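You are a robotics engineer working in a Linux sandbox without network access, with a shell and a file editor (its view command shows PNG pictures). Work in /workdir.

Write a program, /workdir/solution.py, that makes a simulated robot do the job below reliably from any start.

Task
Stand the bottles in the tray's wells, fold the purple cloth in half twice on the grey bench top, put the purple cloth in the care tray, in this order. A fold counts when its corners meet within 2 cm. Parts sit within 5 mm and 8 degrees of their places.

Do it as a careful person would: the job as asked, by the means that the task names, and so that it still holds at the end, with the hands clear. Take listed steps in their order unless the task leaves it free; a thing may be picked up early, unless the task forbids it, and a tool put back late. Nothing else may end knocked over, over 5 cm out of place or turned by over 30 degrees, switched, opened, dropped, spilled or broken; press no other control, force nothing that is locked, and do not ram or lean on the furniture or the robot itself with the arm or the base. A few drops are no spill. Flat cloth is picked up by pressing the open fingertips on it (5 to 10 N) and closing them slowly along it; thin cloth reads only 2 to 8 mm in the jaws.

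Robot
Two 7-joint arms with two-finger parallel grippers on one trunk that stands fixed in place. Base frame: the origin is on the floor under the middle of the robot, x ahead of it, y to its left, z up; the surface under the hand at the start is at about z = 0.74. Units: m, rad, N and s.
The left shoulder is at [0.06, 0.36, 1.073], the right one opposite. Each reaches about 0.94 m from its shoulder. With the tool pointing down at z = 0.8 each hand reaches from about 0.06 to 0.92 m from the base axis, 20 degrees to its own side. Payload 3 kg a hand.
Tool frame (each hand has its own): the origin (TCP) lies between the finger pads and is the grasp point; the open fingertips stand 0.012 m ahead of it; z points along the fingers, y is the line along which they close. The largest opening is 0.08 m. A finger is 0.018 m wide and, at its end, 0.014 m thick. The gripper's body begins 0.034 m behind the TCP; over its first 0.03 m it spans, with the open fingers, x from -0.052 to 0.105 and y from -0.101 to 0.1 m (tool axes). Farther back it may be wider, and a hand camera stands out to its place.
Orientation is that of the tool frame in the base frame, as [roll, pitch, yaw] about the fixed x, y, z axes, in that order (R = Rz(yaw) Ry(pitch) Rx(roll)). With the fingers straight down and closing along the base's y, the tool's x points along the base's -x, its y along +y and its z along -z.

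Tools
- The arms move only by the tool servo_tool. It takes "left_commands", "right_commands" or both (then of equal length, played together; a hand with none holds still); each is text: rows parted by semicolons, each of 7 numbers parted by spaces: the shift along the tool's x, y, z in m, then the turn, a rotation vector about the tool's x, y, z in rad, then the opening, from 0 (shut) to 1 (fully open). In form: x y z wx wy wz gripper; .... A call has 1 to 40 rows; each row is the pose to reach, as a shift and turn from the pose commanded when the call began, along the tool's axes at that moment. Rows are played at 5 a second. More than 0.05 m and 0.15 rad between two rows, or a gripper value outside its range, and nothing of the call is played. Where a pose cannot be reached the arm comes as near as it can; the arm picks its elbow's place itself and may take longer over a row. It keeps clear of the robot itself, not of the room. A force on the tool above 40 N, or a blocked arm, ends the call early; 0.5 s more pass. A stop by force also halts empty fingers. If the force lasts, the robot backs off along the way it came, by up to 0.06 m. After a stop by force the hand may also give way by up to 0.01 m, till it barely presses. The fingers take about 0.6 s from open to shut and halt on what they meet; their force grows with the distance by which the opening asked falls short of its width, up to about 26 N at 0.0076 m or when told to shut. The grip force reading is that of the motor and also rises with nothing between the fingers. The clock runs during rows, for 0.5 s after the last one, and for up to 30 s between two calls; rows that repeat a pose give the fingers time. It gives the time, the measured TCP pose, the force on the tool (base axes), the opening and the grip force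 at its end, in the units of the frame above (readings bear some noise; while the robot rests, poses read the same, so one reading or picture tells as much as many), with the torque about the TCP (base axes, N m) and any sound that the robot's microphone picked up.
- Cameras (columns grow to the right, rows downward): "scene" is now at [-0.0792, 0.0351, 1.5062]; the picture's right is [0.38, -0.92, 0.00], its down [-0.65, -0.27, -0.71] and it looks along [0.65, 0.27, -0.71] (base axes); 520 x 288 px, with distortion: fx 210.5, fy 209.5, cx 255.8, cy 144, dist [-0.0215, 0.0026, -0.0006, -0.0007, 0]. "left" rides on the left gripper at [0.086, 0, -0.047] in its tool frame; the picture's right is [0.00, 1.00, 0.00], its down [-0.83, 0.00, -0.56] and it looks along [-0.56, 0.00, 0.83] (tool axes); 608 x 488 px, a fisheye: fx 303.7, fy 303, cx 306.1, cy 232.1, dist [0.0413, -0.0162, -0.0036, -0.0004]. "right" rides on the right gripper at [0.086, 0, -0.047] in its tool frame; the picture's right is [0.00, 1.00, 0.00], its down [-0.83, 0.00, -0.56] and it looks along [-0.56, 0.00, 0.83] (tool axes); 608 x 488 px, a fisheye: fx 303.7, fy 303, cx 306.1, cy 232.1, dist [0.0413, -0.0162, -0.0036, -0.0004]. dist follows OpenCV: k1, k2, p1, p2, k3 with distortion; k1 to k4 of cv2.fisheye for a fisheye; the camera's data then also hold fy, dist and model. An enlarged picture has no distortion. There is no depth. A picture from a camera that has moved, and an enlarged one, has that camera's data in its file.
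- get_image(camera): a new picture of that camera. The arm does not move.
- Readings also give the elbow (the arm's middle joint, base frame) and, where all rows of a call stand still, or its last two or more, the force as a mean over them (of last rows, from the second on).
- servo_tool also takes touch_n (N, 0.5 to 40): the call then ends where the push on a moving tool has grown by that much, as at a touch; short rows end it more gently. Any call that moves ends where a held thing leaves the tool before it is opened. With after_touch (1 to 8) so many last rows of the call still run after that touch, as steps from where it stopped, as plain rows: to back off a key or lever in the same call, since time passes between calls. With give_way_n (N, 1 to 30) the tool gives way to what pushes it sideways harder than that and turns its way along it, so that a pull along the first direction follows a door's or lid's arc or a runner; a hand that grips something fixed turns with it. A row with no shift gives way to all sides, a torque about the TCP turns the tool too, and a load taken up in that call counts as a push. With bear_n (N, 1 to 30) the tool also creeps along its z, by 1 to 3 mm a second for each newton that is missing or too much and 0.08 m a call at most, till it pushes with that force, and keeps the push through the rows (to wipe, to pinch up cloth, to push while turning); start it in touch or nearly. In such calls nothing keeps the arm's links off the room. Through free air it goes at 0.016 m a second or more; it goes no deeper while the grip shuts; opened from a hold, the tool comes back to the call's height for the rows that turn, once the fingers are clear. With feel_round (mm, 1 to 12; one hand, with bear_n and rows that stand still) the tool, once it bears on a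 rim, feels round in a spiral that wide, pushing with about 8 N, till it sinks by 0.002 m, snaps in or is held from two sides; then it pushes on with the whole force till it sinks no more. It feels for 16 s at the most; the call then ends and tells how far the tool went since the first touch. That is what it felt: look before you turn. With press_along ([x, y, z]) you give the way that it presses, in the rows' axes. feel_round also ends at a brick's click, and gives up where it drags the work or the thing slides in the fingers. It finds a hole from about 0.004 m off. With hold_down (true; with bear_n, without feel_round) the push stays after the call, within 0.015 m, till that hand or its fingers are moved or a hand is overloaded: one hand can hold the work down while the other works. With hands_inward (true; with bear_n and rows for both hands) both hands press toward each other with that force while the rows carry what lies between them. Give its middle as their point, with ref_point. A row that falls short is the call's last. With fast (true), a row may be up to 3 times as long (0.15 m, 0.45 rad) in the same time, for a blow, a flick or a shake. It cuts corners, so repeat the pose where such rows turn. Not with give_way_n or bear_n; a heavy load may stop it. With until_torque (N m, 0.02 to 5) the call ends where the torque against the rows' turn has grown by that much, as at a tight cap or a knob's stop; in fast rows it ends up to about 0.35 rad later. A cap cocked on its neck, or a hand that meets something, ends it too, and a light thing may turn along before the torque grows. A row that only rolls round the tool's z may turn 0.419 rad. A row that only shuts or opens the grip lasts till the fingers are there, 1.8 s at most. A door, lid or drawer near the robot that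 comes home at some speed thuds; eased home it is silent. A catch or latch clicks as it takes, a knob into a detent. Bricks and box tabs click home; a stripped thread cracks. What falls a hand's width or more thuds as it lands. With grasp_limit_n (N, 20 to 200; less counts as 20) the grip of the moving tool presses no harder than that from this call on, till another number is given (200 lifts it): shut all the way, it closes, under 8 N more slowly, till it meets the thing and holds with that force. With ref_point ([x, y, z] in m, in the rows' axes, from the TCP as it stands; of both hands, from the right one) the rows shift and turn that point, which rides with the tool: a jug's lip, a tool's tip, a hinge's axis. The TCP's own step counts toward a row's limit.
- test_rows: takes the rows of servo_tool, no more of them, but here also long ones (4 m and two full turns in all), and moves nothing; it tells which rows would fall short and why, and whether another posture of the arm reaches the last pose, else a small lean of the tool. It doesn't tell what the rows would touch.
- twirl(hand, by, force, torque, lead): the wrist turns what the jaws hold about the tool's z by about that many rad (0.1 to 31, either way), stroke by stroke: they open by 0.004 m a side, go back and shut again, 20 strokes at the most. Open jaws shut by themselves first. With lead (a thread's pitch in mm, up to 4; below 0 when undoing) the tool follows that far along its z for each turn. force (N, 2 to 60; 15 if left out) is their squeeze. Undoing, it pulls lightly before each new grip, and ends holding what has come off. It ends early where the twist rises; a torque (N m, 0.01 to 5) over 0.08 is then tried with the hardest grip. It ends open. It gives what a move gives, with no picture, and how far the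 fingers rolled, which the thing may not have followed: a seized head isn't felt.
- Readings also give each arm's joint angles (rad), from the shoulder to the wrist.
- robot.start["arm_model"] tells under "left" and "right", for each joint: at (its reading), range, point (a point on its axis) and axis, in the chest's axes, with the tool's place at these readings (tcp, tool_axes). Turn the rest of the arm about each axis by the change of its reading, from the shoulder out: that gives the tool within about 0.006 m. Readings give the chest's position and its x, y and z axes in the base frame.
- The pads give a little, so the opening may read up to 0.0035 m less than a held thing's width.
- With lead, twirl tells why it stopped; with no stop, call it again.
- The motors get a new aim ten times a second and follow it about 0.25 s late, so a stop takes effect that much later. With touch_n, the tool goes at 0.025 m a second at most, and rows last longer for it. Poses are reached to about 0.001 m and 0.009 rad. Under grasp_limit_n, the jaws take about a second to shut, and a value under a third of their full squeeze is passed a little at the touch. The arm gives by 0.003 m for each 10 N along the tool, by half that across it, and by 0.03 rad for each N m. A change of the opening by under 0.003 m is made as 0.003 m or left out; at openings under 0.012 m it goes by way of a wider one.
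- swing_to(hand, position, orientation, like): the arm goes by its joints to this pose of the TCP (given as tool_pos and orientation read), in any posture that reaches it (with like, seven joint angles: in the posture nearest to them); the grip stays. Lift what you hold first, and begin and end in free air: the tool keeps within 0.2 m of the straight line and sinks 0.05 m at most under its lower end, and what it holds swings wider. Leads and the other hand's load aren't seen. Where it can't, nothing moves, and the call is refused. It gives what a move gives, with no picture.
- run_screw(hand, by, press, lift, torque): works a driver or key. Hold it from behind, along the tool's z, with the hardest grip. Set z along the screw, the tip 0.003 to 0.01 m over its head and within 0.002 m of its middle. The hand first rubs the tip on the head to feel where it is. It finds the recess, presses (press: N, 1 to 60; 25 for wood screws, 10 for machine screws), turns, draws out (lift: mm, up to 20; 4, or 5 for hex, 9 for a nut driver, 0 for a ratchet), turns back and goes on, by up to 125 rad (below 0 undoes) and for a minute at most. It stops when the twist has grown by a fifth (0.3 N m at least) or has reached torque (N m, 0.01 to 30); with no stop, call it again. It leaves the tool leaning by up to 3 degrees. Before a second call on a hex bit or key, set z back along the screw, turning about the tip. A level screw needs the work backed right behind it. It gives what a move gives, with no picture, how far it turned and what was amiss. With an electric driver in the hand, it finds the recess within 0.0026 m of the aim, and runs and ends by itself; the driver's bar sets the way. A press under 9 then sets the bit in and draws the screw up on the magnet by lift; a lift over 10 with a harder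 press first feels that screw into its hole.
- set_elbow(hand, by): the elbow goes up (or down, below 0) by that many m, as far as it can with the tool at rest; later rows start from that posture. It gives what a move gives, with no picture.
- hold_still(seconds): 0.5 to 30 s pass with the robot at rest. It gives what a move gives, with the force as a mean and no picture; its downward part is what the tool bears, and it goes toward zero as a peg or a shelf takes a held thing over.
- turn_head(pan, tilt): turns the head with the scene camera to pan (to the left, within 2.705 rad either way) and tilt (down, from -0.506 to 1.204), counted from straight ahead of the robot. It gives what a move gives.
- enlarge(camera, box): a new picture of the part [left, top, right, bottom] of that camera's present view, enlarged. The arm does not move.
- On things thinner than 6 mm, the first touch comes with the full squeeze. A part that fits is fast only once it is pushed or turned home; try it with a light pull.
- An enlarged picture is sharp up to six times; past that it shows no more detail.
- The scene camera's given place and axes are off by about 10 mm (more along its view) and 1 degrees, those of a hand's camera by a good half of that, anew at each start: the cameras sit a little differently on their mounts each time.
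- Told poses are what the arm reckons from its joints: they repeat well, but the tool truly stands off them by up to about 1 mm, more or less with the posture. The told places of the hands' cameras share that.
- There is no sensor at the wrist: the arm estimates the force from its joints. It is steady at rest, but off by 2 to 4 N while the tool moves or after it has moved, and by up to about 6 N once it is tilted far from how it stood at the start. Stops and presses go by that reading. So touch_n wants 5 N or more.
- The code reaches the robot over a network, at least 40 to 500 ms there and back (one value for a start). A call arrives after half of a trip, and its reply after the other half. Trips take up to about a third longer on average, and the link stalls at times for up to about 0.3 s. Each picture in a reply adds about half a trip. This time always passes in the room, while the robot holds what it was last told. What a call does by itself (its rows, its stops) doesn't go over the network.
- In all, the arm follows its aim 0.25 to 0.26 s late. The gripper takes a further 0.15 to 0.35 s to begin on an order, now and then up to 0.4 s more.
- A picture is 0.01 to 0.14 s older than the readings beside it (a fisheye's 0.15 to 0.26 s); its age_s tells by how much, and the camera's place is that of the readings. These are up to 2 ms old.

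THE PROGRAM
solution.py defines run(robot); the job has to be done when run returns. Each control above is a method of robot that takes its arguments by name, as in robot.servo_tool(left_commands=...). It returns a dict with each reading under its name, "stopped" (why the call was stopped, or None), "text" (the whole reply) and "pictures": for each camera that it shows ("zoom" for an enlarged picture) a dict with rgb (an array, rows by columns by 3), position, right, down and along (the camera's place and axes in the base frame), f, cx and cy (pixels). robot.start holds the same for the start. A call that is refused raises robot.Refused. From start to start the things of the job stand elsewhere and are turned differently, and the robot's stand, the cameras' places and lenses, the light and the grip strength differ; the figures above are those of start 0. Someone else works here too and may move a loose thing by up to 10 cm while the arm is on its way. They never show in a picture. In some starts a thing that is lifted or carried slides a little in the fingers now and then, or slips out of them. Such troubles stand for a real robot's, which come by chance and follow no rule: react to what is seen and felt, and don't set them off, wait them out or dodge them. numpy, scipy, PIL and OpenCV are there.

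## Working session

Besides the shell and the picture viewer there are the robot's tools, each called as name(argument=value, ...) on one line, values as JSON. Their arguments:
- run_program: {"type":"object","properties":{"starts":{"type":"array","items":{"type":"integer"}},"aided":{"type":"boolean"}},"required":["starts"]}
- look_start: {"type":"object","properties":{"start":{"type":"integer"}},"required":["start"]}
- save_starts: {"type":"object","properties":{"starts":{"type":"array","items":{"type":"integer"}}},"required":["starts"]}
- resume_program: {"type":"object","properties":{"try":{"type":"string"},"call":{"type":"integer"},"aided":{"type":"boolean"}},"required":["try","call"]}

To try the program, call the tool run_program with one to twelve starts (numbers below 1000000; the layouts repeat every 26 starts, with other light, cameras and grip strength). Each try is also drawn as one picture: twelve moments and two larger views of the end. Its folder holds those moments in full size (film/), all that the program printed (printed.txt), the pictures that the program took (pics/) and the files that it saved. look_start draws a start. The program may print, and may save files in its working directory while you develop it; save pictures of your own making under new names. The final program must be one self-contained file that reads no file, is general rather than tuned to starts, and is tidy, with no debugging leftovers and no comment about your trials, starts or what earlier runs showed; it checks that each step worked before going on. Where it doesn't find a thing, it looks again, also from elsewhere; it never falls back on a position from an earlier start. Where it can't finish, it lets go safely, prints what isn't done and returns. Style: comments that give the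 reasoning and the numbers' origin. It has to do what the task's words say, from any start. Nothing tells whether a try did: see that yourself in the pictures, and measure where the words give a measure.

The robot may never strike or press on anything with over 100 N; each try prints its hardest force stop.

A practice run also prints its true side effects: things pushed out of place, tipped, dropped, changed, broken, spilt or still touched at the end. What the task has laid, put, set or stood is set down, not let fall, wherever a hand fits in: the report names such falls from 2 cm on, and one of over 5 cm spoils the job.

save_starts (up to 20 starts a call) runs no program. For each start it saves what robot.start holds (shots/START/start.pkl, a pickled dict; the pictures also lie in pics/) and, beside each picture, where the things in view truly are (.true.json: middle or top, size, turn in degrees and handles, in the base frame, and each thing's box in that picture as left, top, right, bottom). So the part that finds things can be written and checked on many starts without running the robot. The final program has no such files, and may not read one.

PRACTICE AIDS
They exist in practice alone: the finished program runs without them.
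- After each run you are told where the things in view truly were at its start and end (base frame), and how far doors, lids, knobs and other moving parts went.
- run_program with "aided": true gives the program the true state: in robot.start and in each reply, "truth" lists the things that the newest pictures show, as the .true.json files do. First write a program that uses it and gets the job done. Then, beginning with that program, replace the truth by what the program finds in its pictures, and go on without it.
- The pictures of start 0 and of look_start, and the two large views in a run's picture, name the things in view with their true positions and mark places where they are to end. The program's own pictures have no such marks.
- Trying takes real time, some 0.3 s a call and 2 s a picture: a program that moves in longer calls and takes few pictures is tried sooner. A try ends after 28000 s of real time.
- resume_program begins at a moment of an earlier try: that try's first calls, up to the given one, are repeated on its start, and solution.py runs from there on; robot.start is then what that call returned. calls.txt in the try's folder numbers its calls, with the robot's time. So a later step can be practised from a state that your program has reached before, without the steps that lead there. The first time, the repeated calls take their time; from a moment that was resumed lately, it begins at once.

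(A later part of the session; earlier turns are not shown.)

View /workdir/tmp/m.png

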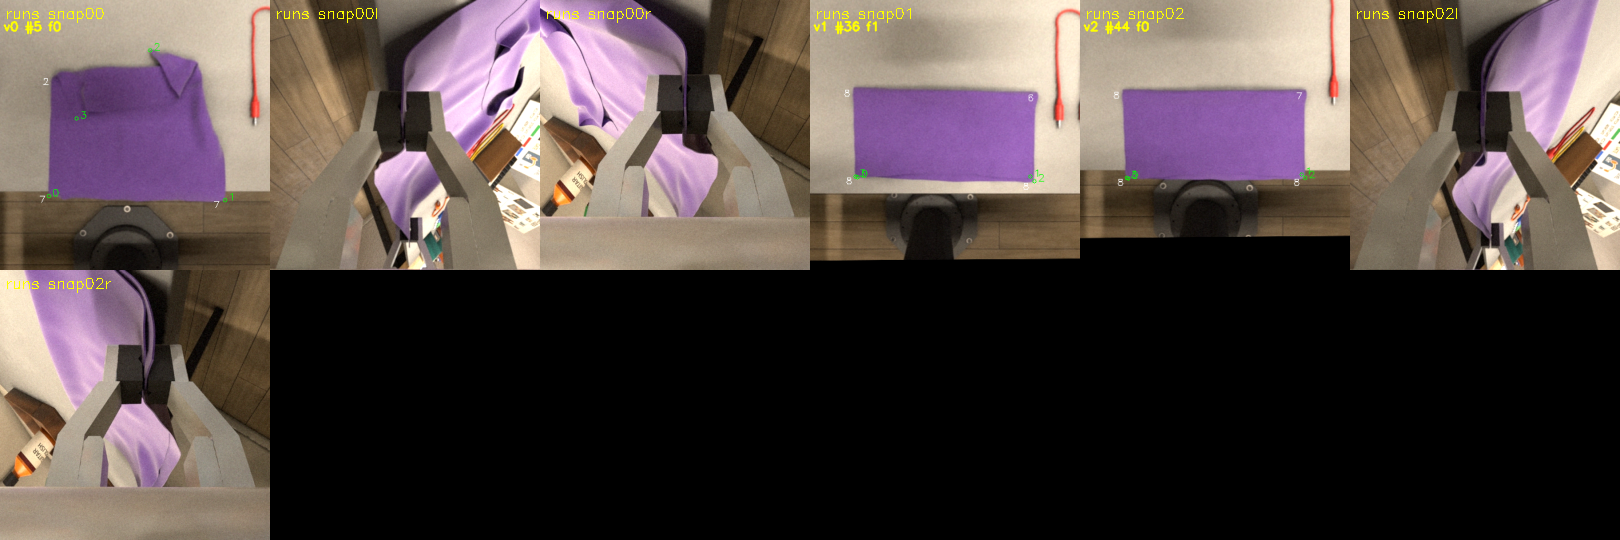

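```bash
cd /workdir && wc -l src/*.py dev/* && cat src/p0_core.py
```

```text
   408 src/p0_core.py
   271 src/p1_things.py
   168 src/p2_bench.py
   168 src/p3_bottles.py
   118 src/p4_outline.py
   175 src/p5_handling.py
   281 src/p6_folding.py
    57 dev/cal.py
   169 dev/cl.py
    31 dev/col.py
    25 dev/e1.py
    20 dev/e2.py
    14 dev/e3.py
    14 dev/e4.py
    14 dev/e5.py
    40 dev/e6.py
     8 dev/e7.py
     8 dev/e8.py
    67 dev/geo.py
    69 dev/h2.py
    43 dev/hooks.py
     2 dev/last.sh
     3 dev/lg.sh
    79 dev/lib0.py
    16 dev/load.py
     2 dev/mk.sh
    16 dev/mont.py
    12 dev/names.py
    36 dev/prof.py
    11 dev/room.py
    20 dev/st.py
    11 dev/state.py
    13 dev/t1.py
    18 dev/t2.py
    18 dev/t3.py
     4 dev/views.py
  2429 total
"""Stand three bottles in the tray's wells, fold the cloth twice, lay it in the tray.

All lengths are in metres and all places in the base frame. A hand's pose is the array
[x, y, z, yaw, lean, roll]; with the three angles at zero the fingers point straight down
and the camera sits on the side of the robot.
"""
from collections import namedtuple
from itertools import permutations, product

import cv2
import numpy as np
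from scipy import ndimage
from scipy.optimize import least_squares
from scipy.spatial.transform import Rotation

HANDS = ("left", "right")
SIDE = {"left": 1.0, "right": -1.0}
OTHER = {"left": "right", "right": "left"}
UP = np.array([0.0, 0.0, 1.0])

# From the robot's description.
BENCH_Z = 0.74
SHOULDER = {hand: np.array([0.06, 0.36 * SIDE[hand], 1.073]) for hand in HANDS}
FINGERTIP = 0.012                       # the tips stand this far ahead of the TCP
FULL_OPENING = 0.08
CAMERA_AT = np.array([0.086, 0.0, -0.047])
CAMERA_TILT = 0.597                     # a hand's camera looks this far across its fingers
ROW_SHIFT, ROW_TURN = 0.048, 0.14       # just under what one row may do

# Where an idle hand waits: in front of its shoulder, over everything on the bench.
PARK = {hand: np.array([0.42, 0.45 * SIDE[hand], 1.10, 0, 0, 0]) for hand in HANDS}


class Setback(Exception):
    """A step did not work out; the caller looks again and has another go."""


# ------------------------------------------------------------------------------ geometry

def unit(v):
    v = np.asarray(v, float)
    return v / (np.linalg.norm(v, axis=-1, keepdims=True) + 1e-12)


def length(v):
    return np.linalg.norm(v, axis=-1)


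def heading(angle):
    return np.stack([np.cos(angle), np.sin(angle)], -1)


def bearing(v):
    return np.arctan2(v[..., 1], v[..., 0])


def wrap(angle, period=2 * np.pi):
    return (angle + period / 2) % period - period / 2


def across(v):
    """A level vector turned a quarter to the left."""
    return np.stack([-v[..., 1], v[..., 0]], -1)


def at_height(xy, z):
    xy = np.asarray(xy, float)[..., :2]
    return np.concatenate([xy, np.broadcast_to(z, xy.shape[:-1])[..., None]], -1)


def pose_at(xy, z, yaw=0.0, lean=0.0):
    return np.array([xy[0], xy[1], z, yaw, lean, 0.0])


def shifted(pose, by):
    return pose + np.r_[by, np.zeros(6 - len(by))]


def raised(pose, z):
    return shifted(pose, [0, 0, z - pose[2]])


def backed_off(pose, by):
    return shifted(pose, -by * tool_axes(pose)[:, 2])


def tool_axes(pose):
    """The tool's axes as columns. A positive lean points the fingers away from the camera."""
    turn = Rotation.from_euler("ZYX", [pose[3], -pose[4], pose[5]])
    return turn.as_matrix() * [-1, 1, -1]


def reach_left(hand, pose):
    """How much reach the arm has to spare at this pose; below zero it is out of reach.

    From the arm model: the last joint's axis is met 0.207 behind the TCP, the wrist lies
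    0.088 beside that and can get 0.719 from the shoulder, of which 0.70 is used. The last
    joint turns 2.08 rad inward and 3.65 outward; the elbow's swing takes up some 0.4.
    """
    along = tool_axes(pose)[:, 2]
    out = pose[:3] - 0.207 * along - SHOULDER[hand]
    wrist = out - 0.088 * unit(out - (out @ along) * along)
    inward = SIDE[hand] * (pose[3] - bearing(out))
    return min(0.70 - length(wrist), 0.2 * (1.65 - inward), 0.2 * (inward + 3.3))


def pose_to_view(point, distance, yaw, lean):
    """The pose whose camera has a point in the clear part of its view, above the fingers."""
    pose = pose_at([0, 0], 0, yaw, lean)
    axes = tool_axes(pose)
    sight = axes @ [-np.sin(CAMERA_TILT - 0.2), 0, np.cos(CAMERA_TILT - 0.2)]
    return shifted(pose, point - distance * sight - axes @ CAMERA_AT)


class Grid:
    """A level raster of the base frame: rows run along x, columns along y."""

    def __init__(self, low, high, cell):
        self.low, self.cell = np.array(low, float), cell
        self.xy = np.stack(np.meshgrid(*(np.arange(a, b, cell) for a, b in zip(low, high)),
                                       indexing="ij"), -1)

    def place(self, index):
        return self.low + np.asarray(index) * self.cell

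    def read(self, values, xy):
        index = np.moveaxis((np.asarray(xy) - self.low) / self.cell, -1, 0)
        flat = ndimage.map_coordinates(values.astype(np.float32), index.reshape(2, -1), order=1)
        return flat.reshape(index.shape[1:])


# All of the bench that a hand can get to.
WORKSPACE = Grid((0.24, -0.50), (1.02, 0.86), 0.004)


# ------------------------------------------------------------------------------ pictures

class Picture:
    """A picture with its lens, and with the camera's pose as corrected for its mount."""

    def __init__(self, data, camera, mount, grey):
        self.data, self.camera, self.grey = data, camera, grey
        self.layers = {}
        told = np.stack([data["right"], data["down"], data["along"]], 1)
        self.position = data["position"] + told @ mount[:3]
        self.axes = told @ Rotation.from_rotvec(mount[3:]).as_matrix()
        self.size = np.array(data["rgb"].shape[1::-1])

    def remounted(self, mount):
        twin = Picture(self.data, self.camera, mount, self.grey)
        twin.layers = self.layers
        return twin

    def project(self, points):
        x, y, z = np.moveaxis((points - self.position) @ self.axes, -1, 0)
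        lens, k = self.data, self.data.get("dist")
        if lens.get("model") == "fisheye":
            r = np.hypot(x, y) + 1e-12
            t = np.arctan2(r, z)
            scale = t * (1 + k[0] * t**2 + k[1] * t**4 + k[2] * t**6 + k[3] * t**8) / r
        else:
            z = np.maximum(z, 1e-3)
            r2 = np.minimum((x * x + y * y) / z**2, 4.0)
            scale = (1 + k[0] * r2 + k[1] * r2**2) / z if k is not None else 1 / z
        return np.stack([lens["cx"] + lens["f"] * scale * x,
                         lens["cy"] + lens.get("fy", lens["f"]) * scale * y], -1)

    def sees(self, points):
        """Whether points fall in the frame, clear of the hand's own fingers and the dark rim."""
        pixels = self.project(points)
        inside = ((pixels > 2) & (pixels < self.size - 3)).all(-1)
        if self.camera in HANDS:
            x, y, z = np.moveaxis(unit((points - self.position) @ self.axes), -1, 0)
            inside &= (y < 0.24) & (z > 0.50)
        return inside

    def pixel_size(self, point):
        return length(point - self.position) / self.data["f"]

    def layer(self, name):
        """One measure of colour for every pixel, with the bench top as neutral and as 1."""
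        if not self.layers:
            smooth = cv2.GaussianBlur(self.data["rgb"].astype(np.float32), (0, 0), 0.8)
            r, g, b = np.moveaxis((smooth + 4) / self.grey.astype(np.float32), -1, 0)
            red, blue = np.log(r / g), np.log(b / g)
            light = (r + g + b) / 3
            self.layers.update(red=red, blue=blue, light=light, dark=-light, unblue=-b,
                               warm=red - blue, tint=np.hypot(red, blue))
        return self.layers[name]

    def read(self, name, pixels):
        return ndimage.map_coordinates(self.layer(name), [pixels[..., 1], pixels[..., 0]],
                                       order=1, mode="nearest")


def bench_grey(data):
    """The bench top's colour to this camera: the median of the neutral pixels that fall on it."""
    plain = Picture(data, None, np.zeros(6), None)
    points = at_height(Grid((0.45, -0.45), (0.90, 0.50), 0.01).xy, BENCH_Z)
    u, v = plain.project(points)[plain.sees(points)].astype(int).T
    colours = data["rgb"][v, u] + 4.0
    tint = np.ptp(np.log(colours), axis=1)
    return np.median(colours[tint <= np.percentile(tint, 60)], axis=0)


def ramp(value, low, high):
    """0 at low, 1 at high and straight between them: a soft threshold."""
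    return np.clip((value - low) / (high - low), 0, 1)


# A stretch of a model's outline: its points, a step outward from each of them, and the layer
# that falls off in that direction.
Edge = namedtuple("Edge", "points outward layer")


def trace(picture, edge, reach):
    """Where, within reach of a modelled edge, the picture has it: pixels, normals, found."""
    pixels = picture.project(edge.points)
    normals = across(unit(np.gradient(pixels, axis=0)))
    outward = picture.project(edge.points + 0.002 * edge.outward) - pixels
    normals *= np.sign((outward * normals).sum(1))[:, None]
    span = max(2.5, reach / picture.pixel_size(edge.points.mean(0)))
    steps = np.arange(-span, span, 0.2)
    values = picture.read(edge.layer, pixels[:, None] + steps[:, None] * normals[:, None])
    fall = -ndimage.gaussian_filter1d(values, 4, axis=1, order=1, mode="nearest") / 0.2
    best = fall.argmax(1)
    # Grain gives slopes of about 0.01 a pixel; a real edge is several times steeper.
    found = (fall.max(1) > 0.03) & (best > 2) & (best < len(steps) - 3) & picture.sees(edge.points)
    return pixels + steps[best, None] * normals, normals, found


def fit_edges(model, guess, spread, reaches):
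    """Fit a model's numbers to the edges in pictures, searching ever more narrowly.

    model(numbers) gives (picture, edge) pairs; spread says how far each number may plausibly
    lie from its guess. Returns the numbers and the share of the visible outline that lies
    within 0.7 mm of an edge, which tells a true fit from a false one.
    """
    guess = np.array(guess, float)
    numbers = guess
    for reach in reaches:
        traced = [trace(picture, edge, reach) for picture, edge in model(numbers)]

        def misfit(trial):
            rows = [((picture.project(edge.points) - pixels) * normals).sum(1)[found]
                    * picture.pixel_size(edge.points[0])
                    for (picture, edge), (pixels, normals, found) in zip(model(trial), traced)]
            return np.concatenate(rows + [0.0003 * (trial - guess) / spread])

        result = least_squares(misfit, numbers, loss="cauchy", f_scale=reach / 5,
                               x_scale=spread, max_nfev=15, gtol=None)
        numbers = result.x
    visible = sum(picture.sees(edge.points).sum() for picture, edge in model(numbers))
    return numbers, (np.abs(result.fun[:-len(guess)]) < 0.0007).sum() / max(visible, 20)


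# ------------------------------------------------------------------------------ the robot

class Rig:
    """The robot's controls in terms of absolute poses and corrected pictures."""

    def __init__(self, robot):
        self.robot = robot
        self.readings = robot.start
        self.aim = {hand: np.zeros(6) for hand in HANDS}
        self.aim = {hand: self.pose(hand) for hand in HANDS}
        self.opening = {hand: FULL_OPENING if self.width(hand) > 0.03 else 0.0 for hand in HANDS}
        self.mount = {camera: np.zeros(6) for camera in (*HANDS, "scene")}
        self.lens, self.grey = {}, {}

    def pose(self, hand):
        axes = Rotation.from_euler("xyz", self.readings[hand + "_orientation"]).as_matrix()
        yaw, pitch, roll = Rotation.from_matrix(axes * [-1, 1, -1]).as_euler("ZYX")
        yaw = self.aim[hand][3] + wrap(yaw - self.aim[hand][3])
        return np.r_[self.readings[hand + "_tool_pos"], yaw, -pitch, roll]

    def width(self, hand):
        return self.readings[hand + "_width"]

    def rows(self, hand, track):
        start, axes = self.aim[hand], tool_axes(self.aim[hand])
        rows = [[*(pose[:3] - start[:3]) @ axes,
                 *Rotation.from_matrix(axes.T @ tool_axes(pose)).as_rotvec(),
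                 opening / FULL_OPENING] for pose, opening in track]
        return "; ".join(" ".join(f"{value:.5f}" for value in row) for row in rows)

    def play(self, tracks, **options):
        """Play a list of (pose, opening) for each hand. Returns why it stopped, or None."""
        for first in range(0, len(next(iter(tracks.values()))), 40):
            part = {hand: track[first:first + 40] for hand, track in tracks.items()}
            self.readings = self.robot.servo_tool(
                **{hand + "_commands": self.rows(hand, track) for hand, track in part.items()},
                **options)
            stopped = self.readings["stopped"]
            for hand, track in part.items():
                self.aim[hand], self.opening[hand] = track[-1]
                measured = self.pose(hand)
                off = measured - self.aim[hand]
                # Rows count from the commanded pose, which a stop or a press leaves elsewhere.
                if length(off[3:]) > 0.016 or "measured one" in (stopped or ""):
                    self.aim[hand] = measured
                elif length(off[:3]) > 0.003 or stopped or "bear_n" in options:
                    self.aim[hand] = np.r_[measured[:3], self.aim[hand][3:]]
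            if stopped:
                return stopped
        return None

    def legs(self, routes, speed, turn=ROW_TURN):
        """Rows along each hand's poses in turn, with the hands in step and every leg eased."""
        tracks = {hand: [] for hand in routes}
        at = dict(self.aim)
        for goals in zip(*routes.values()):
            ways = {hand: goal - at[hand] for hand, goal in zip(routes, goals)}
            rows = max(max(length(way[:3]) / min(speed / 5, ROW_SHIFT), length(way[3:]) / turn)
                       for way in ways.values())
            count = int(np.ceil(1.3 * rows + 1e-9))
            for u in np.arange(1, count + 1) / count:
                eased = u - 0.25 * np.sin(2 * np.pi * u) / (2 * np.pi)
                for hand, way in ways.items():
                    tracks[hand].append((at[hand] + eased * way, self.opening[hand]))
            at.update(zip(routes, goals))
        return tracks

    def move_hands(self, routes, speed=0.24):
        """Take hands through free air, and make sure that they got there."""
        # The last row is repeated: a hand's picture is a quarter of a second old.
        tracks = {hand: track + track[-1:] for hand, track in self.legs(routes, speed).items()}
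        for _ in range(3):
            stopped = self.play(tracks)
            if stopped:
                raise Setback(stopped)
            misses = np.max([[length((self.pose(hand) - pose) * [1, 1, 1, 0.1, 0.1, 0.1])
                              for pose, _ in track] for hand, track in tracks.items()], axis=0)
            if misses[-1] < 0.008:
                return
            self.raise_elbows(*HANDS)
            rest = {hand: [pose for pose, _ in track[misses.argmin():]] for hand, track in tracks.items()}
            tracks = self.legs(rest, 2 * speed)
        raise Setback("a hand fell short of its pose")

    def move(self, hand, *poses, speed=0.24):
        self.move_hands({hand: poses}, speed)

    def travel(self, hand, pose, height):
        """Rise to a safe height, cross over and come down on a pose."""
        start = self.aim[hand]
        self.move(hand, raised(start, max(start[2], height)),
                  raised(pose, max(pose[2], height)), pose)

    def settle(self, hand, pose):
        """Come onto a pose more closely than one move does, by making up what is missing."""
        for _ in range(3):
            off = pose - self.pose(hand)
            if length(off[:2]) < 0.0004 and length(off[3:]) < 0.006:
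                break
            self.move(hand, self.aim[hand] + off, speed=0.08)

    def touch_down(self, hand, z, force=6.0):
        """Go straight down to z at the most. Returns whether something was met."""
        tracks = self.legs({hand: [raised(self.aim[hand], z)]}, speed=0.05)
        return bool(self.play(tracks, touch_n=force))

    def grip(self, openings):
        self.play({hand: [(self.aim[hand], opening)] * 2 for hand, opening in openings.items()})

    def park(self, *hands):
        routes = {hand: [raised(self.aim[hand], max(self.aim[hand][2], 1.0)), PARK[hand]]
                  for hand in hands if length(self.aim[hand] - PARK[hand]) > 0.01}
        if routes:
            self.move_hands(routes)

    def raise_elbows(self, *hands):
        """Put elbows back on top. They wander as the hands move, till the arms meet each other."""
        for hand in hands:
            # The third joint is at zero when the elbow is straight over the line to the hand.
            if abs(self.readings[hand + "_joint angles"][2]) > 0.45:
                self.readings = self.robot.set_elbow(hand=hand, by=0.3)

    def look(self, camera):
        data = self.robot.get_image(camera=camera)["pictures"][camera]
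        self.lens[camera] = data
        if camera not in self.grey:
            self.grey[camera] = bench_grey(data)
        return Picture(data, camera, self.mount[camera], self.grey[camera])

    def look_closely(self, hand, points):
        """An enlarged picture from a hand's camera that takes in the given points."""
        if hand not in self.lens:
            self.look(hand)
        pose = self.pose(hand)
        axes = tool_axes(pose)
        sin, cos = np.sin(CAMERA_TILT), np.cos(CAMERA_TILT)
        now = dict(self.lens[hand], position=pose[:3] + axes @ CAMERA_AT, right=axes[:, 1],
                   down=axes @ [-cos, 0, -sin], along=axes @ [-sin, 0, cos])
        whole = Picture(now, hand, self.mount[hand], None)
        pixels = whole.project(np.reshape(points, (-1, 3)))
        low = np.clip(pixels.min(0), 0, whole.size - 60)
        high = np.clip(pixels.max(0), low + 60, whole.size)
        reply = self.robot.enlarge(camera=hand, box=[int(v) for v in (*low, *high)])
        return Picture(reply["pictures"]["zoom"], hand, self.mount[hand], self.grey[hand])


def cube(middle, half):
    """The corners of a box, to say what a picture should take in."""
    signs = np.array([[x, y, z] for x in (-1, 1) for y in (-1, 1) for z in (-1, 1)])
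    return middle + signs * half
```

```bash
cd /workdir && cat src/p4_outline.py src/p5_handling.py
```

```text
# ------------------------------------------------------------------------------ the cloth's outline

CLOTH_SIDE = 0.283          # measured on the cloth lying flat

# A point of the outline, and how likely it is one of the cloth's own four corners.
Tip = namedtuple("Tip", "index xy trust")


def enclosed(polygon):
    """A polygon's area; below zero if it runs clockwise."""
    return (across(polygon) * np.roll(polygon, -1, 0)).sum() / 2


def cloth_mask(picture, grid, z):
    """The cells of a level grid that show cloth, and those that the picture shows at all."""
    points = at_height(grid.xy, z)
    seen = picture.sees(points)
    return ndimage.binary_opening(seen & (purple(picture, picture.project(points)) > 0.5)), seen


class Outline:
    """The cloth seen from above: points 1 mm apart, anticlockwise round it."""

    def __init__(self, picture, middle, z):
        grid = Grid(middle - 0.30, middle + 0.30, 0.001)
        mask, seen = cloth_mask(picture, grid, z)
        mask = ndimage.binary_fill_holes(largest_patch(mask))
        self.area = mask.sum() * grid.cell**2
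        if self.area < 0.05 * CLOTH_SIDE**2:
            raise Setback("the cloth is not where it was seen")
        self.grid, self.picture = grid, picture
        self.depth = ndimage.distance_transform_edt(mask) * grid.cell
        self.whole = not (ndimage.binary_dilation(mask, iterations=3) & ~seen).any()
        self.middle = grid.xy[mask].mean(0)
        contour = max(cv2.findContours(mask.astype(np.uint8), cv2.RETR_EXTERNAL,
                                       cv2.CHAIN_APPROX_NONE)[0], key=len)[:, 0, ::-1]
        points = ndimage.gaussian_filter1d(grid.place(contour), 1.5, axis=0, mode="wrap")
        if enclosed(points) < 0:
            points = points[::-1]
        steps = np.cumsum(length(points - np.roll(points, 1, 0)))
        even = np.arange(0, steps[-1], 0.001)
        self.points = np.stack([np.interp(even, steps, axis, period=steps[-1])
                                for axis in points.T], 1)

    def deepest(self, xy, within):
        """The place near xy that lies farthest inside the outline."""
        depth = np.where(length(self.grid.xy - xy) <= within, self.depth, -1)
        return self.grid.place(np.unravel_index(depth.argmax(), depth.shape))

    def angles(self, first, last):
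        """At each point, the inner angle between the stretches so many mm before and after it."""
        before, after = (np.roll(self.points, sign * last, 0) - np.roll(self.points, sign * first, 0)
                         for sign in (1, -1))
        return (bearing(before) - bearing(after)) % (2 * np.pi)

    def tips(self):
        """The outline's points. A true corner is square both near its tip and farther off."""
        bend = self.angles(0, 16)
        sharpest = (bend == ndimage.minimum_filter1d(bend, 41, mode="wrap")) & (bend < 2.7)
        # Blur rounds off the last 5 mm of a corner.
        misfit = ((self.angles(5, 18) - 1.6) / 0.28)**2 + ((self.angles(5, 38) - 1.57) / 0.30)**2
        return [Tip(i, self.points[i], 0.1 + 0.7 * np.exp(-misfit[i] / 2))
                for i in np.flatnonzero(sharpest)]

    def is_hem(self, first, second):
        """Whether the outline runs from one corner to the next as a whole, straight hem."""
        count = (second.index - first.index) % len(self.points)
        chord = second.xy - first.xy
        aside = (np.roll(self.points, -first.index, 0)[:count] - first.xy) @ across(unit(chord))
        return (min(first.trust, second.trust) > 0.25 and abs(length(chord) - CLOTH_SIDE + 0.004) < 0.016
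                and np.abs(aside).max(initial=0) < 0.02)

    def near_hem(self):
        """The left and right corner of a whole hem that faces the robot, or None."""
        for left, right in permutations(self.tips(), 2):
            if abs(turn_of(left.xy, right.xy)) < 0.5 and self.is_hem(left, right):
                return np.array([left.xy, right.xy])
        return None

    def near_corners(self):
        """The left and right end of a side that faces the robot squarely.

        They are taken from the sides that meet there, as the very corners may droop.
        """
        x, y = self.points[self.points[:, 0] < self.points[:, 0].min() + 0.03].T
        return np.array([[np.median(x[np.argsort(np.abs(y - end + inward))[:30]]), end]
                         for end, inward in ((y.max(), 0.03), (y.min(), -0.03))])

    def quad(self):
        """The four points of the outline that span the most area, anticlockwise."""
        hull = cv2.convexHull(self.points.astype(np.float32))[:, 0].astype(float)
        best = (0.0, None)
        for a in hull:
            # With a and c as a diagonal, the other two lie farthest from it on either side.
            aside = across(hull - a) @ (hull - a).T
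            c = np.ptp(aside, axis=1).argmax()
            if np.ptp(aside[c]) > best[0]:
                best = (np.ptp(aside[c]), [a, hull[aside[c].argmin()], hull[c], hull[aside[c].argmax()]])
        return np.array(best[1])

    def corners_from(self, direction):
        """The quad's corners, anticlockwise from the one that lies most in this direction."""
        quad = self.quad()
        return np.roll(quad, -(unit(quad - quad.mean(0)) @ heading(direction)).argmax(), 0)

    def is_folded(self, times):
        """Whether this is the outline of the cloth halved once or twice."""
        short, long = sorted(cv2.minAreaRect(self.points.astype(np.float32))[1])
        # A corner that misses its mate by 2 cm widens the outline by half of that at least.
        return (abs(short - CLOTH_SIDE / 2) < 0.016 and abs(long - CLOTH_SIDE / times) < 0.018
                and self.area > 0.86 * short * long)


def turn_of(left, right):
    """How far the line between two places is turned from lying straight across the robot's front."""
    return wrap(bearing(left - right) - np.pi / 2)


# ------------------------------------------------------------------------------ handling cloth

NARROWEST, WIDEST = 0.118, 0.25     # spans: the hands all but touch; a whole hem between them
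LOW_Z = BENCH_Z + 0.024             # the tips pass 1 cm over cloth that lies on the bench
HANG_Z = 1.10                       # a cloth held near a corner hangs clear of the bench
OVERHANG = 0.015                    # this much cloth stands out level past the edge; 0.025 droops
EDGE_TILT = 0.6                     # tilted so far, the lower finger gets under the overhang
PINCH_OPENING = 0.028               # so narrow a pinch takes the top layer only


def stance(xy, z, span, turn=0.0, tilt=0.0):
    """Both hands side by side about a middle. With a tilt, the fingers point away from the robot."""
    return np.array([xy[0], xy[1], z, span, turn, tilt])


def hand_poses(stance):
    """The hands' poses in a stance: cameras outward, jaws closing across the line between them."""
    z, span, turn, tilt = stance[2:]
    # Close together, or one behind the other, the wrists have to lean apart to clear each other.
    lean = np.clip(0.2 + 0.1 * abs(turn) - 2.0 * (span - 0.12), 0.0, 0.3)
    out = span / 2 * across(heading(turn))
    return {hand: np.array([*(stance[:2] + SIDE[hand] * out), z, turn - SIDE[hand] * np.pi / 2,
                            lean, SIDE[hand] * tilt]) for hand in HANDS}


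def stance_on(left, right, z, tilt=0.0):
    return stance((left + right) / 2, z, length(left - right), turn_of(left, right), tilt)


def present_stance(rig):
    left, right = (rig.aim[hand] for hand in HANDS)
    return stance_on(left[:2], right[:2], (left[2] + right[2]) / 2, left[5])


def through(*stances):
    return {hand: [hand_poses(s)[hand] for s in stances] for hand in HANDS}


def take_stance(rig, goal):
    """Bring both hands into a stance: turn them while they are well apart, then close in."""
    apart = raised(goal, CRUISE_Z + 0.03) + [0, 0, 0, 0.12, 0, 0]
    routes = through(apart, raised(goal, max(goal[2], 0.86)), goal)
    rig.move_hands({hand: [raised(rig.aim[hand], max(rig.aim[hand][2], CRUISE_Z))] + routes[hand]
                    for hand in HANDS})


def holds_cloth(rig, hand):
    """Empty jaws shut to 0.0002 or less; one layer keeps them 0.0009 apart."""
    return rig.width(hand) > 0.0006


def press(rig, *hands):
    """Lower the fingertips, hand by hand, till they bear on the cloth under them."""
    for hand in hands:
        pose = rig.aim[hand]
        rig.play({hand: [(raised(pose, z), rig.opening[hand])
                         for z in np.arange(pose[2], BENCH_Z + 0.0104, -0.0015)]}, touch_n=5)


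def pinch(rig, *hands):
    """Press the open fingertips on the cloth and close them slowly along it."""
    empty = hands
    for opening in (PINCH_OPENING, 0.04):
        rig.grip({hand: opening for hand in empty})
        press(rig, *empty)
        rig.play({hand: [(rig.aim[hand], share * opening)
                         for share in np.r_[1, np.linspace(1, 0, 8), 0]] for hand in empty}, bear_n=7)
        rig.grip({hand: 0.0 for hand in empty})
        empty = [hand for hand in hands if not holds_cloth(rig, hand)]
        if not empty:
            return
        rig.move_hands({hand: [raised(rig.aim[hand], LOW_Z)] for hand in empty})
    if len(empty) == len(hands):
        raise Setback("the fingers got no cloth")


def slide(rig, goals):
    """Press on the cloth and slide it over the bench, which is smoother than the pads."""
    press(rig, *goals)
    tracks = rig.legs({hand: [raised(goal, rig.aim[hand][2])] for hand, goal in goals.items()},
                      speed=0.09, turn=0.11)
    rig.play({hand: [(rig.aim[hand], rig.opening[hand])] + track + track[-1:]
              for hand, track in tracks.items()}, bear_n=4)
    rig.move_hands({hand: [raised(rig.aim[hand], BENCH_Z + 0.06)] for hand in goals}, speed=0.12)


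def let_go_of_cloth(rig, *hands):
    rig.grip({hand: 0.04 for hand in hands})
    rig.move_hands({hand: [shifted(rig.aim[hand], [0, 0, 0.08])] for hand in hands}, speed=0.12)


def room_for(poses, opening, obstacles):
    """The least that any of these (hand, pose) has to spare, in reach or in clearance."""
    return min(min(reach_left(hand, pose) - 0.01, hand_clearance(pose, opening, obstacles))
               for hand, pose in poses)


def shove(bench, at, to, turn, closing=None):
    """Slide and turn the cloth with one wide-open hand, its jaws along a given bearing or any."""
    rig, obstacles = bench.rig, bench.obstacles(cloth=False)
    yaws = np.arange(-4, 4, 0.4) if closing is None else closing + np.pi * np.arange(-2.5, 3)

    def poses(yaw):
        return [pose_at(at + u * (to - at), BENCH_Z + 0.014, yaw + u * turn) for u in (0, 0.5, 1)]

    def merit(choice):
        hand, yaw = choice
        room = room_for([(hand, pose) for pose in poses(yaw)], FULL_OPENING, obstacles)
        # The left hand is the one that is over the cloth already.
        return min(room, 0.015) - 0.001 * abs(yaw + turn / 2) - 0.002 * (hand == "right"), room

    hand, yaw = max(product(HANDS, yaws), key=merit)
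    if merit((hand, yaw))[1] < 0:
        raise Setback("there is no room for a hand on the cloth")
    start, _, goal = poses(yaw)
    rig.park(OTHER[hand])
    rig.opening[hand] = FULL_OPENING
    rig.travel(hand, raised(start, LOW_Z + 0.004), CRUISE_Z)
    slide(rig, {hand: goal})


def take_overhang(bench, poses):
    """Take cloth that overhangs the bench's edge by its two faces, which leaves it unmarked.

    The lower finger goes down in front of the cloth, in under it and up to the edge; it
    stays there while the upper one shuts on it. Of each pose only y and the angles count.
    """
    rig = bench.rig

    def lower_tip_at(pose, ahead, up, opening=FULL_OPENING):
        closing = np.array([np.cos(EDGE_TILT), 0, np.sin(EDGE_TILT)])
        tips = [bench.edge + ahead, pose[1], BENCH_Z + up] + opening / 2 * closing
        return np.r_[tips - FINGERTIP * tool_axes(pose)[:, 2], pose[3:]]

    def along(*places):
        return {hand: [lower_tip_at(pose, *place) for place in places] for hand, pose in poses.items()}

    rig.opening.update({hand: FULL_OPENING for hand in poses})
    rig.move_hands(along((-0.034, 0.02)), speed=0.16)
    rig.move_hands(along((-0.034, -0.028), (-0.003, -0.028), (-0.002, 0.004)), speed=0.06)
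    # The jaws lag behind their order by about a row more than the arm does.
    openings = np.r_[np.linspace(FULL_OPENING, 0, 11), 0, 0]
    stopped = rig.play({hand: [(lower_tip_at(pose, -0.002, 0.004, before), opening)
                               for before, opening in zip(openings, openings[1:])]
                        for hand, pose in poses.items()})
    rig.grip({hand: 0.0 for hand in poses})
    if stopped or not all(holds_cloth(rig, hand) for hand in poses):
        rig.grip({hand: 0.015 for hand in poses})
        rig.move_hands(along((-0.03, 0.005, 0.015), (-0.03, 0.04, 0.015)), speed=0.1)
        raise Setback("the fingers missed the overhanging cloth")
    rig.move_hands({hand: [shifted(rig.aim[hand], [0, 0, 0.02])] for hand in poses}, speed=0.1)


def stretch(rig):
    """Part the hands till the cloth between them is taut. Returns a span just short of that."""
    goal = present_stance(rig)
    goal[3] = WIDEST + 0.006
    rig.play(rig.legs(through(goal), speed=0.05), touch_n=5)
    return max(present_stance(rig)[3] - 0.006, NARROWEST)


def draw(bench, span):
    """Hang the held cloth in front of the bench and draw it on over the edge, like a tablecloth.

    The edge strokes out its folds, and the corners that hung lowest come to lie nearest.
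    """
    def ahead(by, z):
        return stance([bench.edge + by, bench.lane], z, span)

    bench.rig.raise_elbows(*HANDS)
    bench.rig.move_hands(through(ahead(-0.04, HANG_Z - 0.02)))
    bench.rig.move_hands(through(ahead(-0.04, 0.93), ahead(0.10, 0.80), ahead(0.30, LOW_Z + 0.004)),
                         speed=0.16)
```

```bash
cd /workdir && cat src/p6_folding.py
```

```text
# ------------------------------------------------------------------------------ spreading

PINCH_INSET = 0.042         # a pinch on a hem leaves a lasting kink; 3 cm inside both hems, none


def pinch_choices(bench, outline):
    """Stances for pinching two of the outline's tips, likeliest to open the cloth first.

    Held by two neighbouring corners it hangs flat. Held anywhere else it still comes out
    wider, with corners showing for the next go.
    """
    tips = [tip for tip in outline.tips() if tip.xy[0] > bench.edge - 0.01]
    inside = {tip.index: outline.deepest(tip.xy, PINCH_INSET) for tip in tips}
    choices = []
    for left, right in permutations(tips, 2):
        choice = stance_on(inside[left.index], inside[right.index], LOW_Z + 0.004)
        if abs(choice[4]) <= np.pi / 2:
            apart = length(left.xy - right.xy)
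            neighbours = (1.5 if outline.is_hem(left, right) or outline.is_hem(right, left) else
                          0.2 if apart > CLOTH_SIDE + 0.02 else 1.0)
            merit = ((left.trust * right.trust * neighbours + 0.2 * min(apart, CLOTH_SIDE))
                     * (0.02 + ramp(choice[3], NARROWEST - 0.04, NARROWEST - 0.01)))
            choice[3] = max(choice[3], NARROWEST)
            choices.append((merit, choice))
    return [choice for _, choice in sorted(choices, key=lambda pair: -pair[0])]


def spread(bench, outline, shoved):
    """One go at opening the cloth out. Returns True if it only had to be shoved into reach."""
    rig, obstacles = bench.rig, bench.obstacles(cloth=False)
    choices = pinch_choices(bench, outline)
    able = [room_for(hand_poses(raised(choice, BENCH_Z + 0.014)).items(), PINCH_OPENING, obstacles)
            > 0.004 and min(pose[0] for pose in hand_poses(choice).values()) > bench.edge + 0.025
            for choice in choices]
    overhangs = outline.points[:, 0].min() < bench.edge + 0.002
    if not any(able) or not shoved and (overhangs or not able[0]):
        at = outline.deepest(outline.middle, 0.05)
        if overhangs:
            shove(bench, at, at + [0.08, 0], 0.0)
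        else:
            shove(bench, at, np.array([bench.edge + 0.19, bench.lane]), -choices[0][4])
        return True
    choice = choices[able.index(True)]
    rig.opening.update({hand: PINCH_OPENING for hand in HANDS})
    take_stance(rig, choice)
    pinch(rig, *HANDS)
    hanging = stance([bench.edge + 0.12, bench.lane], HANG_Z, min(choice[3], WIDEST - 0.02))
    lifted = raised(choice, 0.95)
    rig.move_hands(through(*(lifted + u * (hanging - lifted) for u in np.linspace(0, 1, 4))))
    draw(bench, stretch(rig))
    let_go_of_cloth(rig, *HANDS)
    return False


# ------------------------------------------------------------------------------ folding

GRIP_INSET = 0.021          # from a corner along its hem, so that the whole pad is on cloth


def lies_ready(bench, corners, overhang=OVERHANG, slack=0.005):
    return (np.abs(bench.edge - corners[:, 0] - overhang).max() < slack
            and abs(corners[:, 1].mean() - bench.lane) < 0.025)


def pull_hem_to_edge(bench, hem):
    """Pull the flat cloth by its near corners till they overhang. Pushed, it would pleat."""
    inward = -across(unit(hem[0] - hem[1]))
    start = stance_on(*(hem + 0.045 * inward), LOW_Z)
    start[3] -= 0.05
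    bench.rig.opening.update({hand: 0.0 for hand in HANDS})
    take_stance(bench.rig, start)
    slide(bench.rig, hand_poses(stance([bench.edge - OVERHANG + 0.045, bench.lane], LOW_Z, start[3])))


def take_corners(bench, corners):
    """Take two overhanging corners. Returns how far the cloth reaches into each hand's jaws."""
    spare = np.clip(np.ptp(corners[:, 1]) - NARROWEST, 0, 2 * GRIP_INSET)
    inset = min(0.7 * spare, GRIP_INSET)        # on a narrow end, the left one gets the more
    span = max(np.ptp(corners[:, 1]) - spare, NARROWEST)
    ready = stance([bench.edge + 0.08, corners[0, 1] - inset - span / 2], 0.85, span)
    take_stance(bench.rig, ready)
    take_overhang(bench, hand_poses(ready + [0, 0, 0, 0, 0, EDGE_TILT]))
    return bench.edge + 0.002 - corners[:, 0]


def see_corner(rig, hand, expected, direction):
    """The lying cloth's corner on a hand's side: its farthest point in a diagonal direction."""
    grid = Grid(expected - 0.05, expected + 0.05, 0.001)
    picture = rig.look_closely(hand, cube(at_height(expected, BENCH_Z), [0.055, 0.055, 0.005]))
    mask, seen = cloth_mask(picture, grid, BENCH_Z + 0.002)
    places = grid.xy[mask]
    if len(places) > 200:
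        corner = places[np.argsort(places @ direction)[-6:]].mean(0)
        if np.abs(corner - expected).max() < 0.045 and grid.read(seen, corner + 0.004 * direction):
            return corner
    raise Setback("the corner to fold onto can't be seen")


def lay_over(bench, targets, flaps, insets):
    """Carry the held corners over the cloth and lay them on the two opposite ones.

    Each hand's camera sees its target on the way, and again just before the end, since
    the lower layer creeps as the fold rolls over it.
    """
    rig = bench.rig
    start = present_stance(rig)
    way = np.sign(targets[0, 0] - start[0])

    def landing():
        # Let go low, the flap that stood in the jaws falls on ahead: its length and 7 mm more.
        places = targets - np.c_[way * (flaps + 0.007), insets * [1, -1]]
        goal = stance_on(*places, LOW_Z)
        goal[3] = start[3]
        return goal

    def look():
        if not all(holds_cloth(rig, hand) for hand in HANDS):
            raise Setback("the cloth slipped out of the fingers")
        return np.array([see_corner(rig, hand, target, np.array([way, SIDE[hand]]))
                         for hand, target in zip(HANDS, targets)])

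    def part_way(share, z):
        return raised(start + share * (landing() - start), z)

    rig.move_hands(through(part_way(0.12, 0.83), part_way(0.5, 0.85)), speed=0.12)
    rig.raise_elbows(*HANDS)
    targets = look()
    rig.move_hands(through(part_way(0.75, 0.82), part_way(0.92, 0.785)), speed=0.1)
    targets = look()
    rig.move_hands(through(landing()), speed=0.05)
    let_go_of_cloth(rig, *HANDS)


def fold_sheet(bench, hem):
    """Hang the cloth by this hem, draw it flat, and fold it back toward the robot."""
    rig = bench.rig
    flaps = take_corners(bench, hem)
    span = present_stance(rig)[3] - 0.003
    rig.move_hands(through(stance([bench.edge + 0.10, bench.lane], HANG_Z - 0.03, span)))
    draw(bench, span)
    near = present_stance(rig)[0] - CLOTH_SIDE + flaps + 0.01
    targets = np.c_[near, bench.lane + CLOTH_SIDE / 2 * np.array([1, -1])]
    lay_over(bench, targets, flaps, np.full(2, GRIP_INSET))


def fold_strip(bench, corners):
    """Fold the strip's overhanging end onto its far end. Corners run from the near left one."""
    flaps = take_corners(bench, corners[:2])
    held = np.array([bench.rig.aim[hand][1] for hand in HANDS])
    lay_over(bench, corners[:1:-1], flaps, np.abs(corners[:2, 1] - held))


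# ------------------------------------------------------------------------------ stowing

CORNER_OVERHANG = 0.022     # a corner is narrow, so it may stand out farther than a hem


def plan_stowing(bench, flap):
    """Poses that trail the hanging quarter into the compartment along one of its diagonals."""
    middle, obstacles = on_tray(bench.tray, COMPARTMENT), bench.obstacles(cloth=False)
    half = CLOTH_SIDE / 2 / np.sqrt(2)
    choices = []
    for diagonal, side, turns, tilt in product(([1, -1], [-1, -1]), (1, -1), (-1, 0), (0, 0.3, -0.3)):
        way = unit(on_tray(bench.tray, diagonal) - bench.tray[:2])
        yaw = bearing(way) % (2 * np.pi) + side * np.pi / 2 + turns * 2 * np.pi
        end = half - flap - 0.007
        # The lowest corner touches down first; the hand then comes down at 45 degrees.
        poses = [np.r_[at_height(middle + along * way, TRAY_FLOOR_Z + up), yaw, 0.0, tilt]
                 for along, up in ((-half, 2 * half - flap + 0.022), (end - 0.02, 0.042), (end, 0.024))]
        reach = min(reach_left("left", pose) for pose in (raised(poses[0], 1.07), *poses))
        gap = min(hand_clearance(pose, 0.04, obstacles) for pose in poses)
        choices.append((min(reach, 0.02) + min(gap, 0.01) - 0.01 * abs(tilt) - 0.001 * abs(yaw), poses))
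    return max(choices, key=lambda choice: choice[0])[1]


def stow(bench, corner):
    """Carry the folded cloth by its four corners, so that they can't part, into the tray."""
    rig = bench.rig
    route = plan_stowing(bench, bench.edge + 0.002 - corner[0])
    ready = pose_at([bench.edge + 0.08, corner[1]], 0.85, -np.pi / 2)
    rig.travel("left", ready, CRUISE_Z)
    take_overhang(bench, {"left": ready + [0, 0, 0, 0, 0, EDGE_TILT]})
    rig.move("left", raised(ready, 0.97), speed=0.12)
    # At this height the hanging cloth passes over the bottles.
    rig.move("left", raised(rig.aim["left"], 1.07), raised(route[0], 1.07), speed=0.16)
    if not holds_cloth(rig, "left"):
        raise Setback("the cloth slipped out of the fingers")
    rig.move("left", *route, speed=0.09)
    let_go_of_cloth(rig, "left")


# ------------------------------------------------------------------------------ the cloth step

class Cloth:
    """How far the cloth has got. Every move starts from a fresh look at it."""

    def __init__(self, bench):
        self.bench = bench
        self.place = WORKSPACE.xy[bench.cloth].mean(0)
        self.folds = 0
        self.loose = 0.0            # once folded: the bearing from its middle to its corners
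        self.shoved = self.pulled = self.stowed = False

    def view(self, z=BENCH_Z + 0.003):
        """The whole outline from straight above, after a wider search if it has been moved."""
        rig = self.bench.rig
        for distance in (0.36 if self.folds else 0.44, 0.48, 0.52):
            pose = within_reach("left", pose_to_view(at_height(self.place, z), distance, 0.0, -0.26))
            rig.move_hands({hand: [raised(rig.aim[hand], max(rig.aim[hand][2], CRUISE_Z)), goal]
                            for hand, goal in zip(HANDS, (pose, PARK["right"]))})
            rig.raise_elbows(*HANDS)
            picture = rig.look_closely("left", cube(at_height(self.place, z), [0.24, 0.24, 0]))
            try:
                outline = Outline(picture, self.place, z)
            except Setback:
                self.place = self.bench.find_cloth()
                continue
            self.place = (outline.points.min(0) + outline.points.max(0)) / 2
            if outline.whole:
                return outline
        raise Setback("the cloth can't be seen whole")

    def advance(self):
        """Look, and make the next move. Returns True once the cloth lies folded in the tray."""
        bench = self.bench
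        outline = self.view()
        if self.folds and not outline.is_folded(self.folds):
            self.folds = 0
        if self.stowed:
            return True
        (self.open_out, self.halve_strip, self.put_away)[self.folds](outline)
        return False

    def open_out(self, outline):
        bench = self.bench
        hem, ends = outline.near_hem(), outline.near_corners()
        self.place = np.array([bench.edge + 0.16, bench.lane])
        pulled, self.pulled = self.pulled, False
        if pulled and lies_ready(bench, ends, slack=0.01) and np.ptp(ends[:, 1]) > CLOTH_SIDE - 0.025:
            fold_sheet(bench, ends)
            self.folds, self.loose = 1, np.pi
        elif hem is not None and hem[:, 0].min() > bench.edge + 0.002:
            pull_hem_to_edge(bench, hem)
            self.pulled = True
        else:
            self.shoved = spread(bench, outline, self.shoved)

    def halve_strip(self, outline):
        """Turn the strip till its loose side is on the left and one end overhangs; fold it."""
        bench = self.bench
        corners = outline.corners_from(self.loose + 1.1)
        self.place = np.array([bench.edge + 0.14, bench.lane])
        along = unit(corners[2:].mean(0) - corners[:2].mean(0))
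        if along[0] > 0.98:
            corners[:2] = outline.near_corners()
        if lies_ready(bench, corners[:2]):
            fold_strip(bench, corners)
            self.folds, self.loose = 2, np.pi / 4
            return
        turn = -turn_of(*corners[:2]) if along[0] > 0.98 else -bearing(along)
        # Swung round too near the edge, its corners would sweep over it and droop.
        inside, beyond = (CLOTH_SIDE / 2, 0.03) if abs(turn) > 0.3 else (0.09, 0.0)
        shove(bench, corners[:2].mean(0) + inside * along,
              np.array([bench.edge - OVERHANG + inside + beyond, bench.lane]), turn, bearing(along))
        self.loose = np.pi / 2

    def put_away(self, outline):
        """Turn the quarter till its four corners overhang, pointing at the robot; stow it."""
        bench = self.bench
        corners = outline.corners_from(self.loose)
        along = unit(corners[2] - corners[0])
        if lies_ready(bench, corners[:1], CORNER_OVERHANG) and abs(bearing(along)) < 0.1:
            stow(bench, corners[0])
            self.place, self.stowed = on_tray(bench.tray, COMPARTMENT), True
            return
        beyond = 0.02 if abs(bearing(along)) > 0.3 else 0.0
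        self.place = np.array([bench.edge - CORNER_OVERHANG + 0.095 + beyond, bench.lane])
        shove(bench, corners[0] + 0.095 * along, self.place, -bearing(along), bearing(across(along)))
        self.loose = np.pi
```

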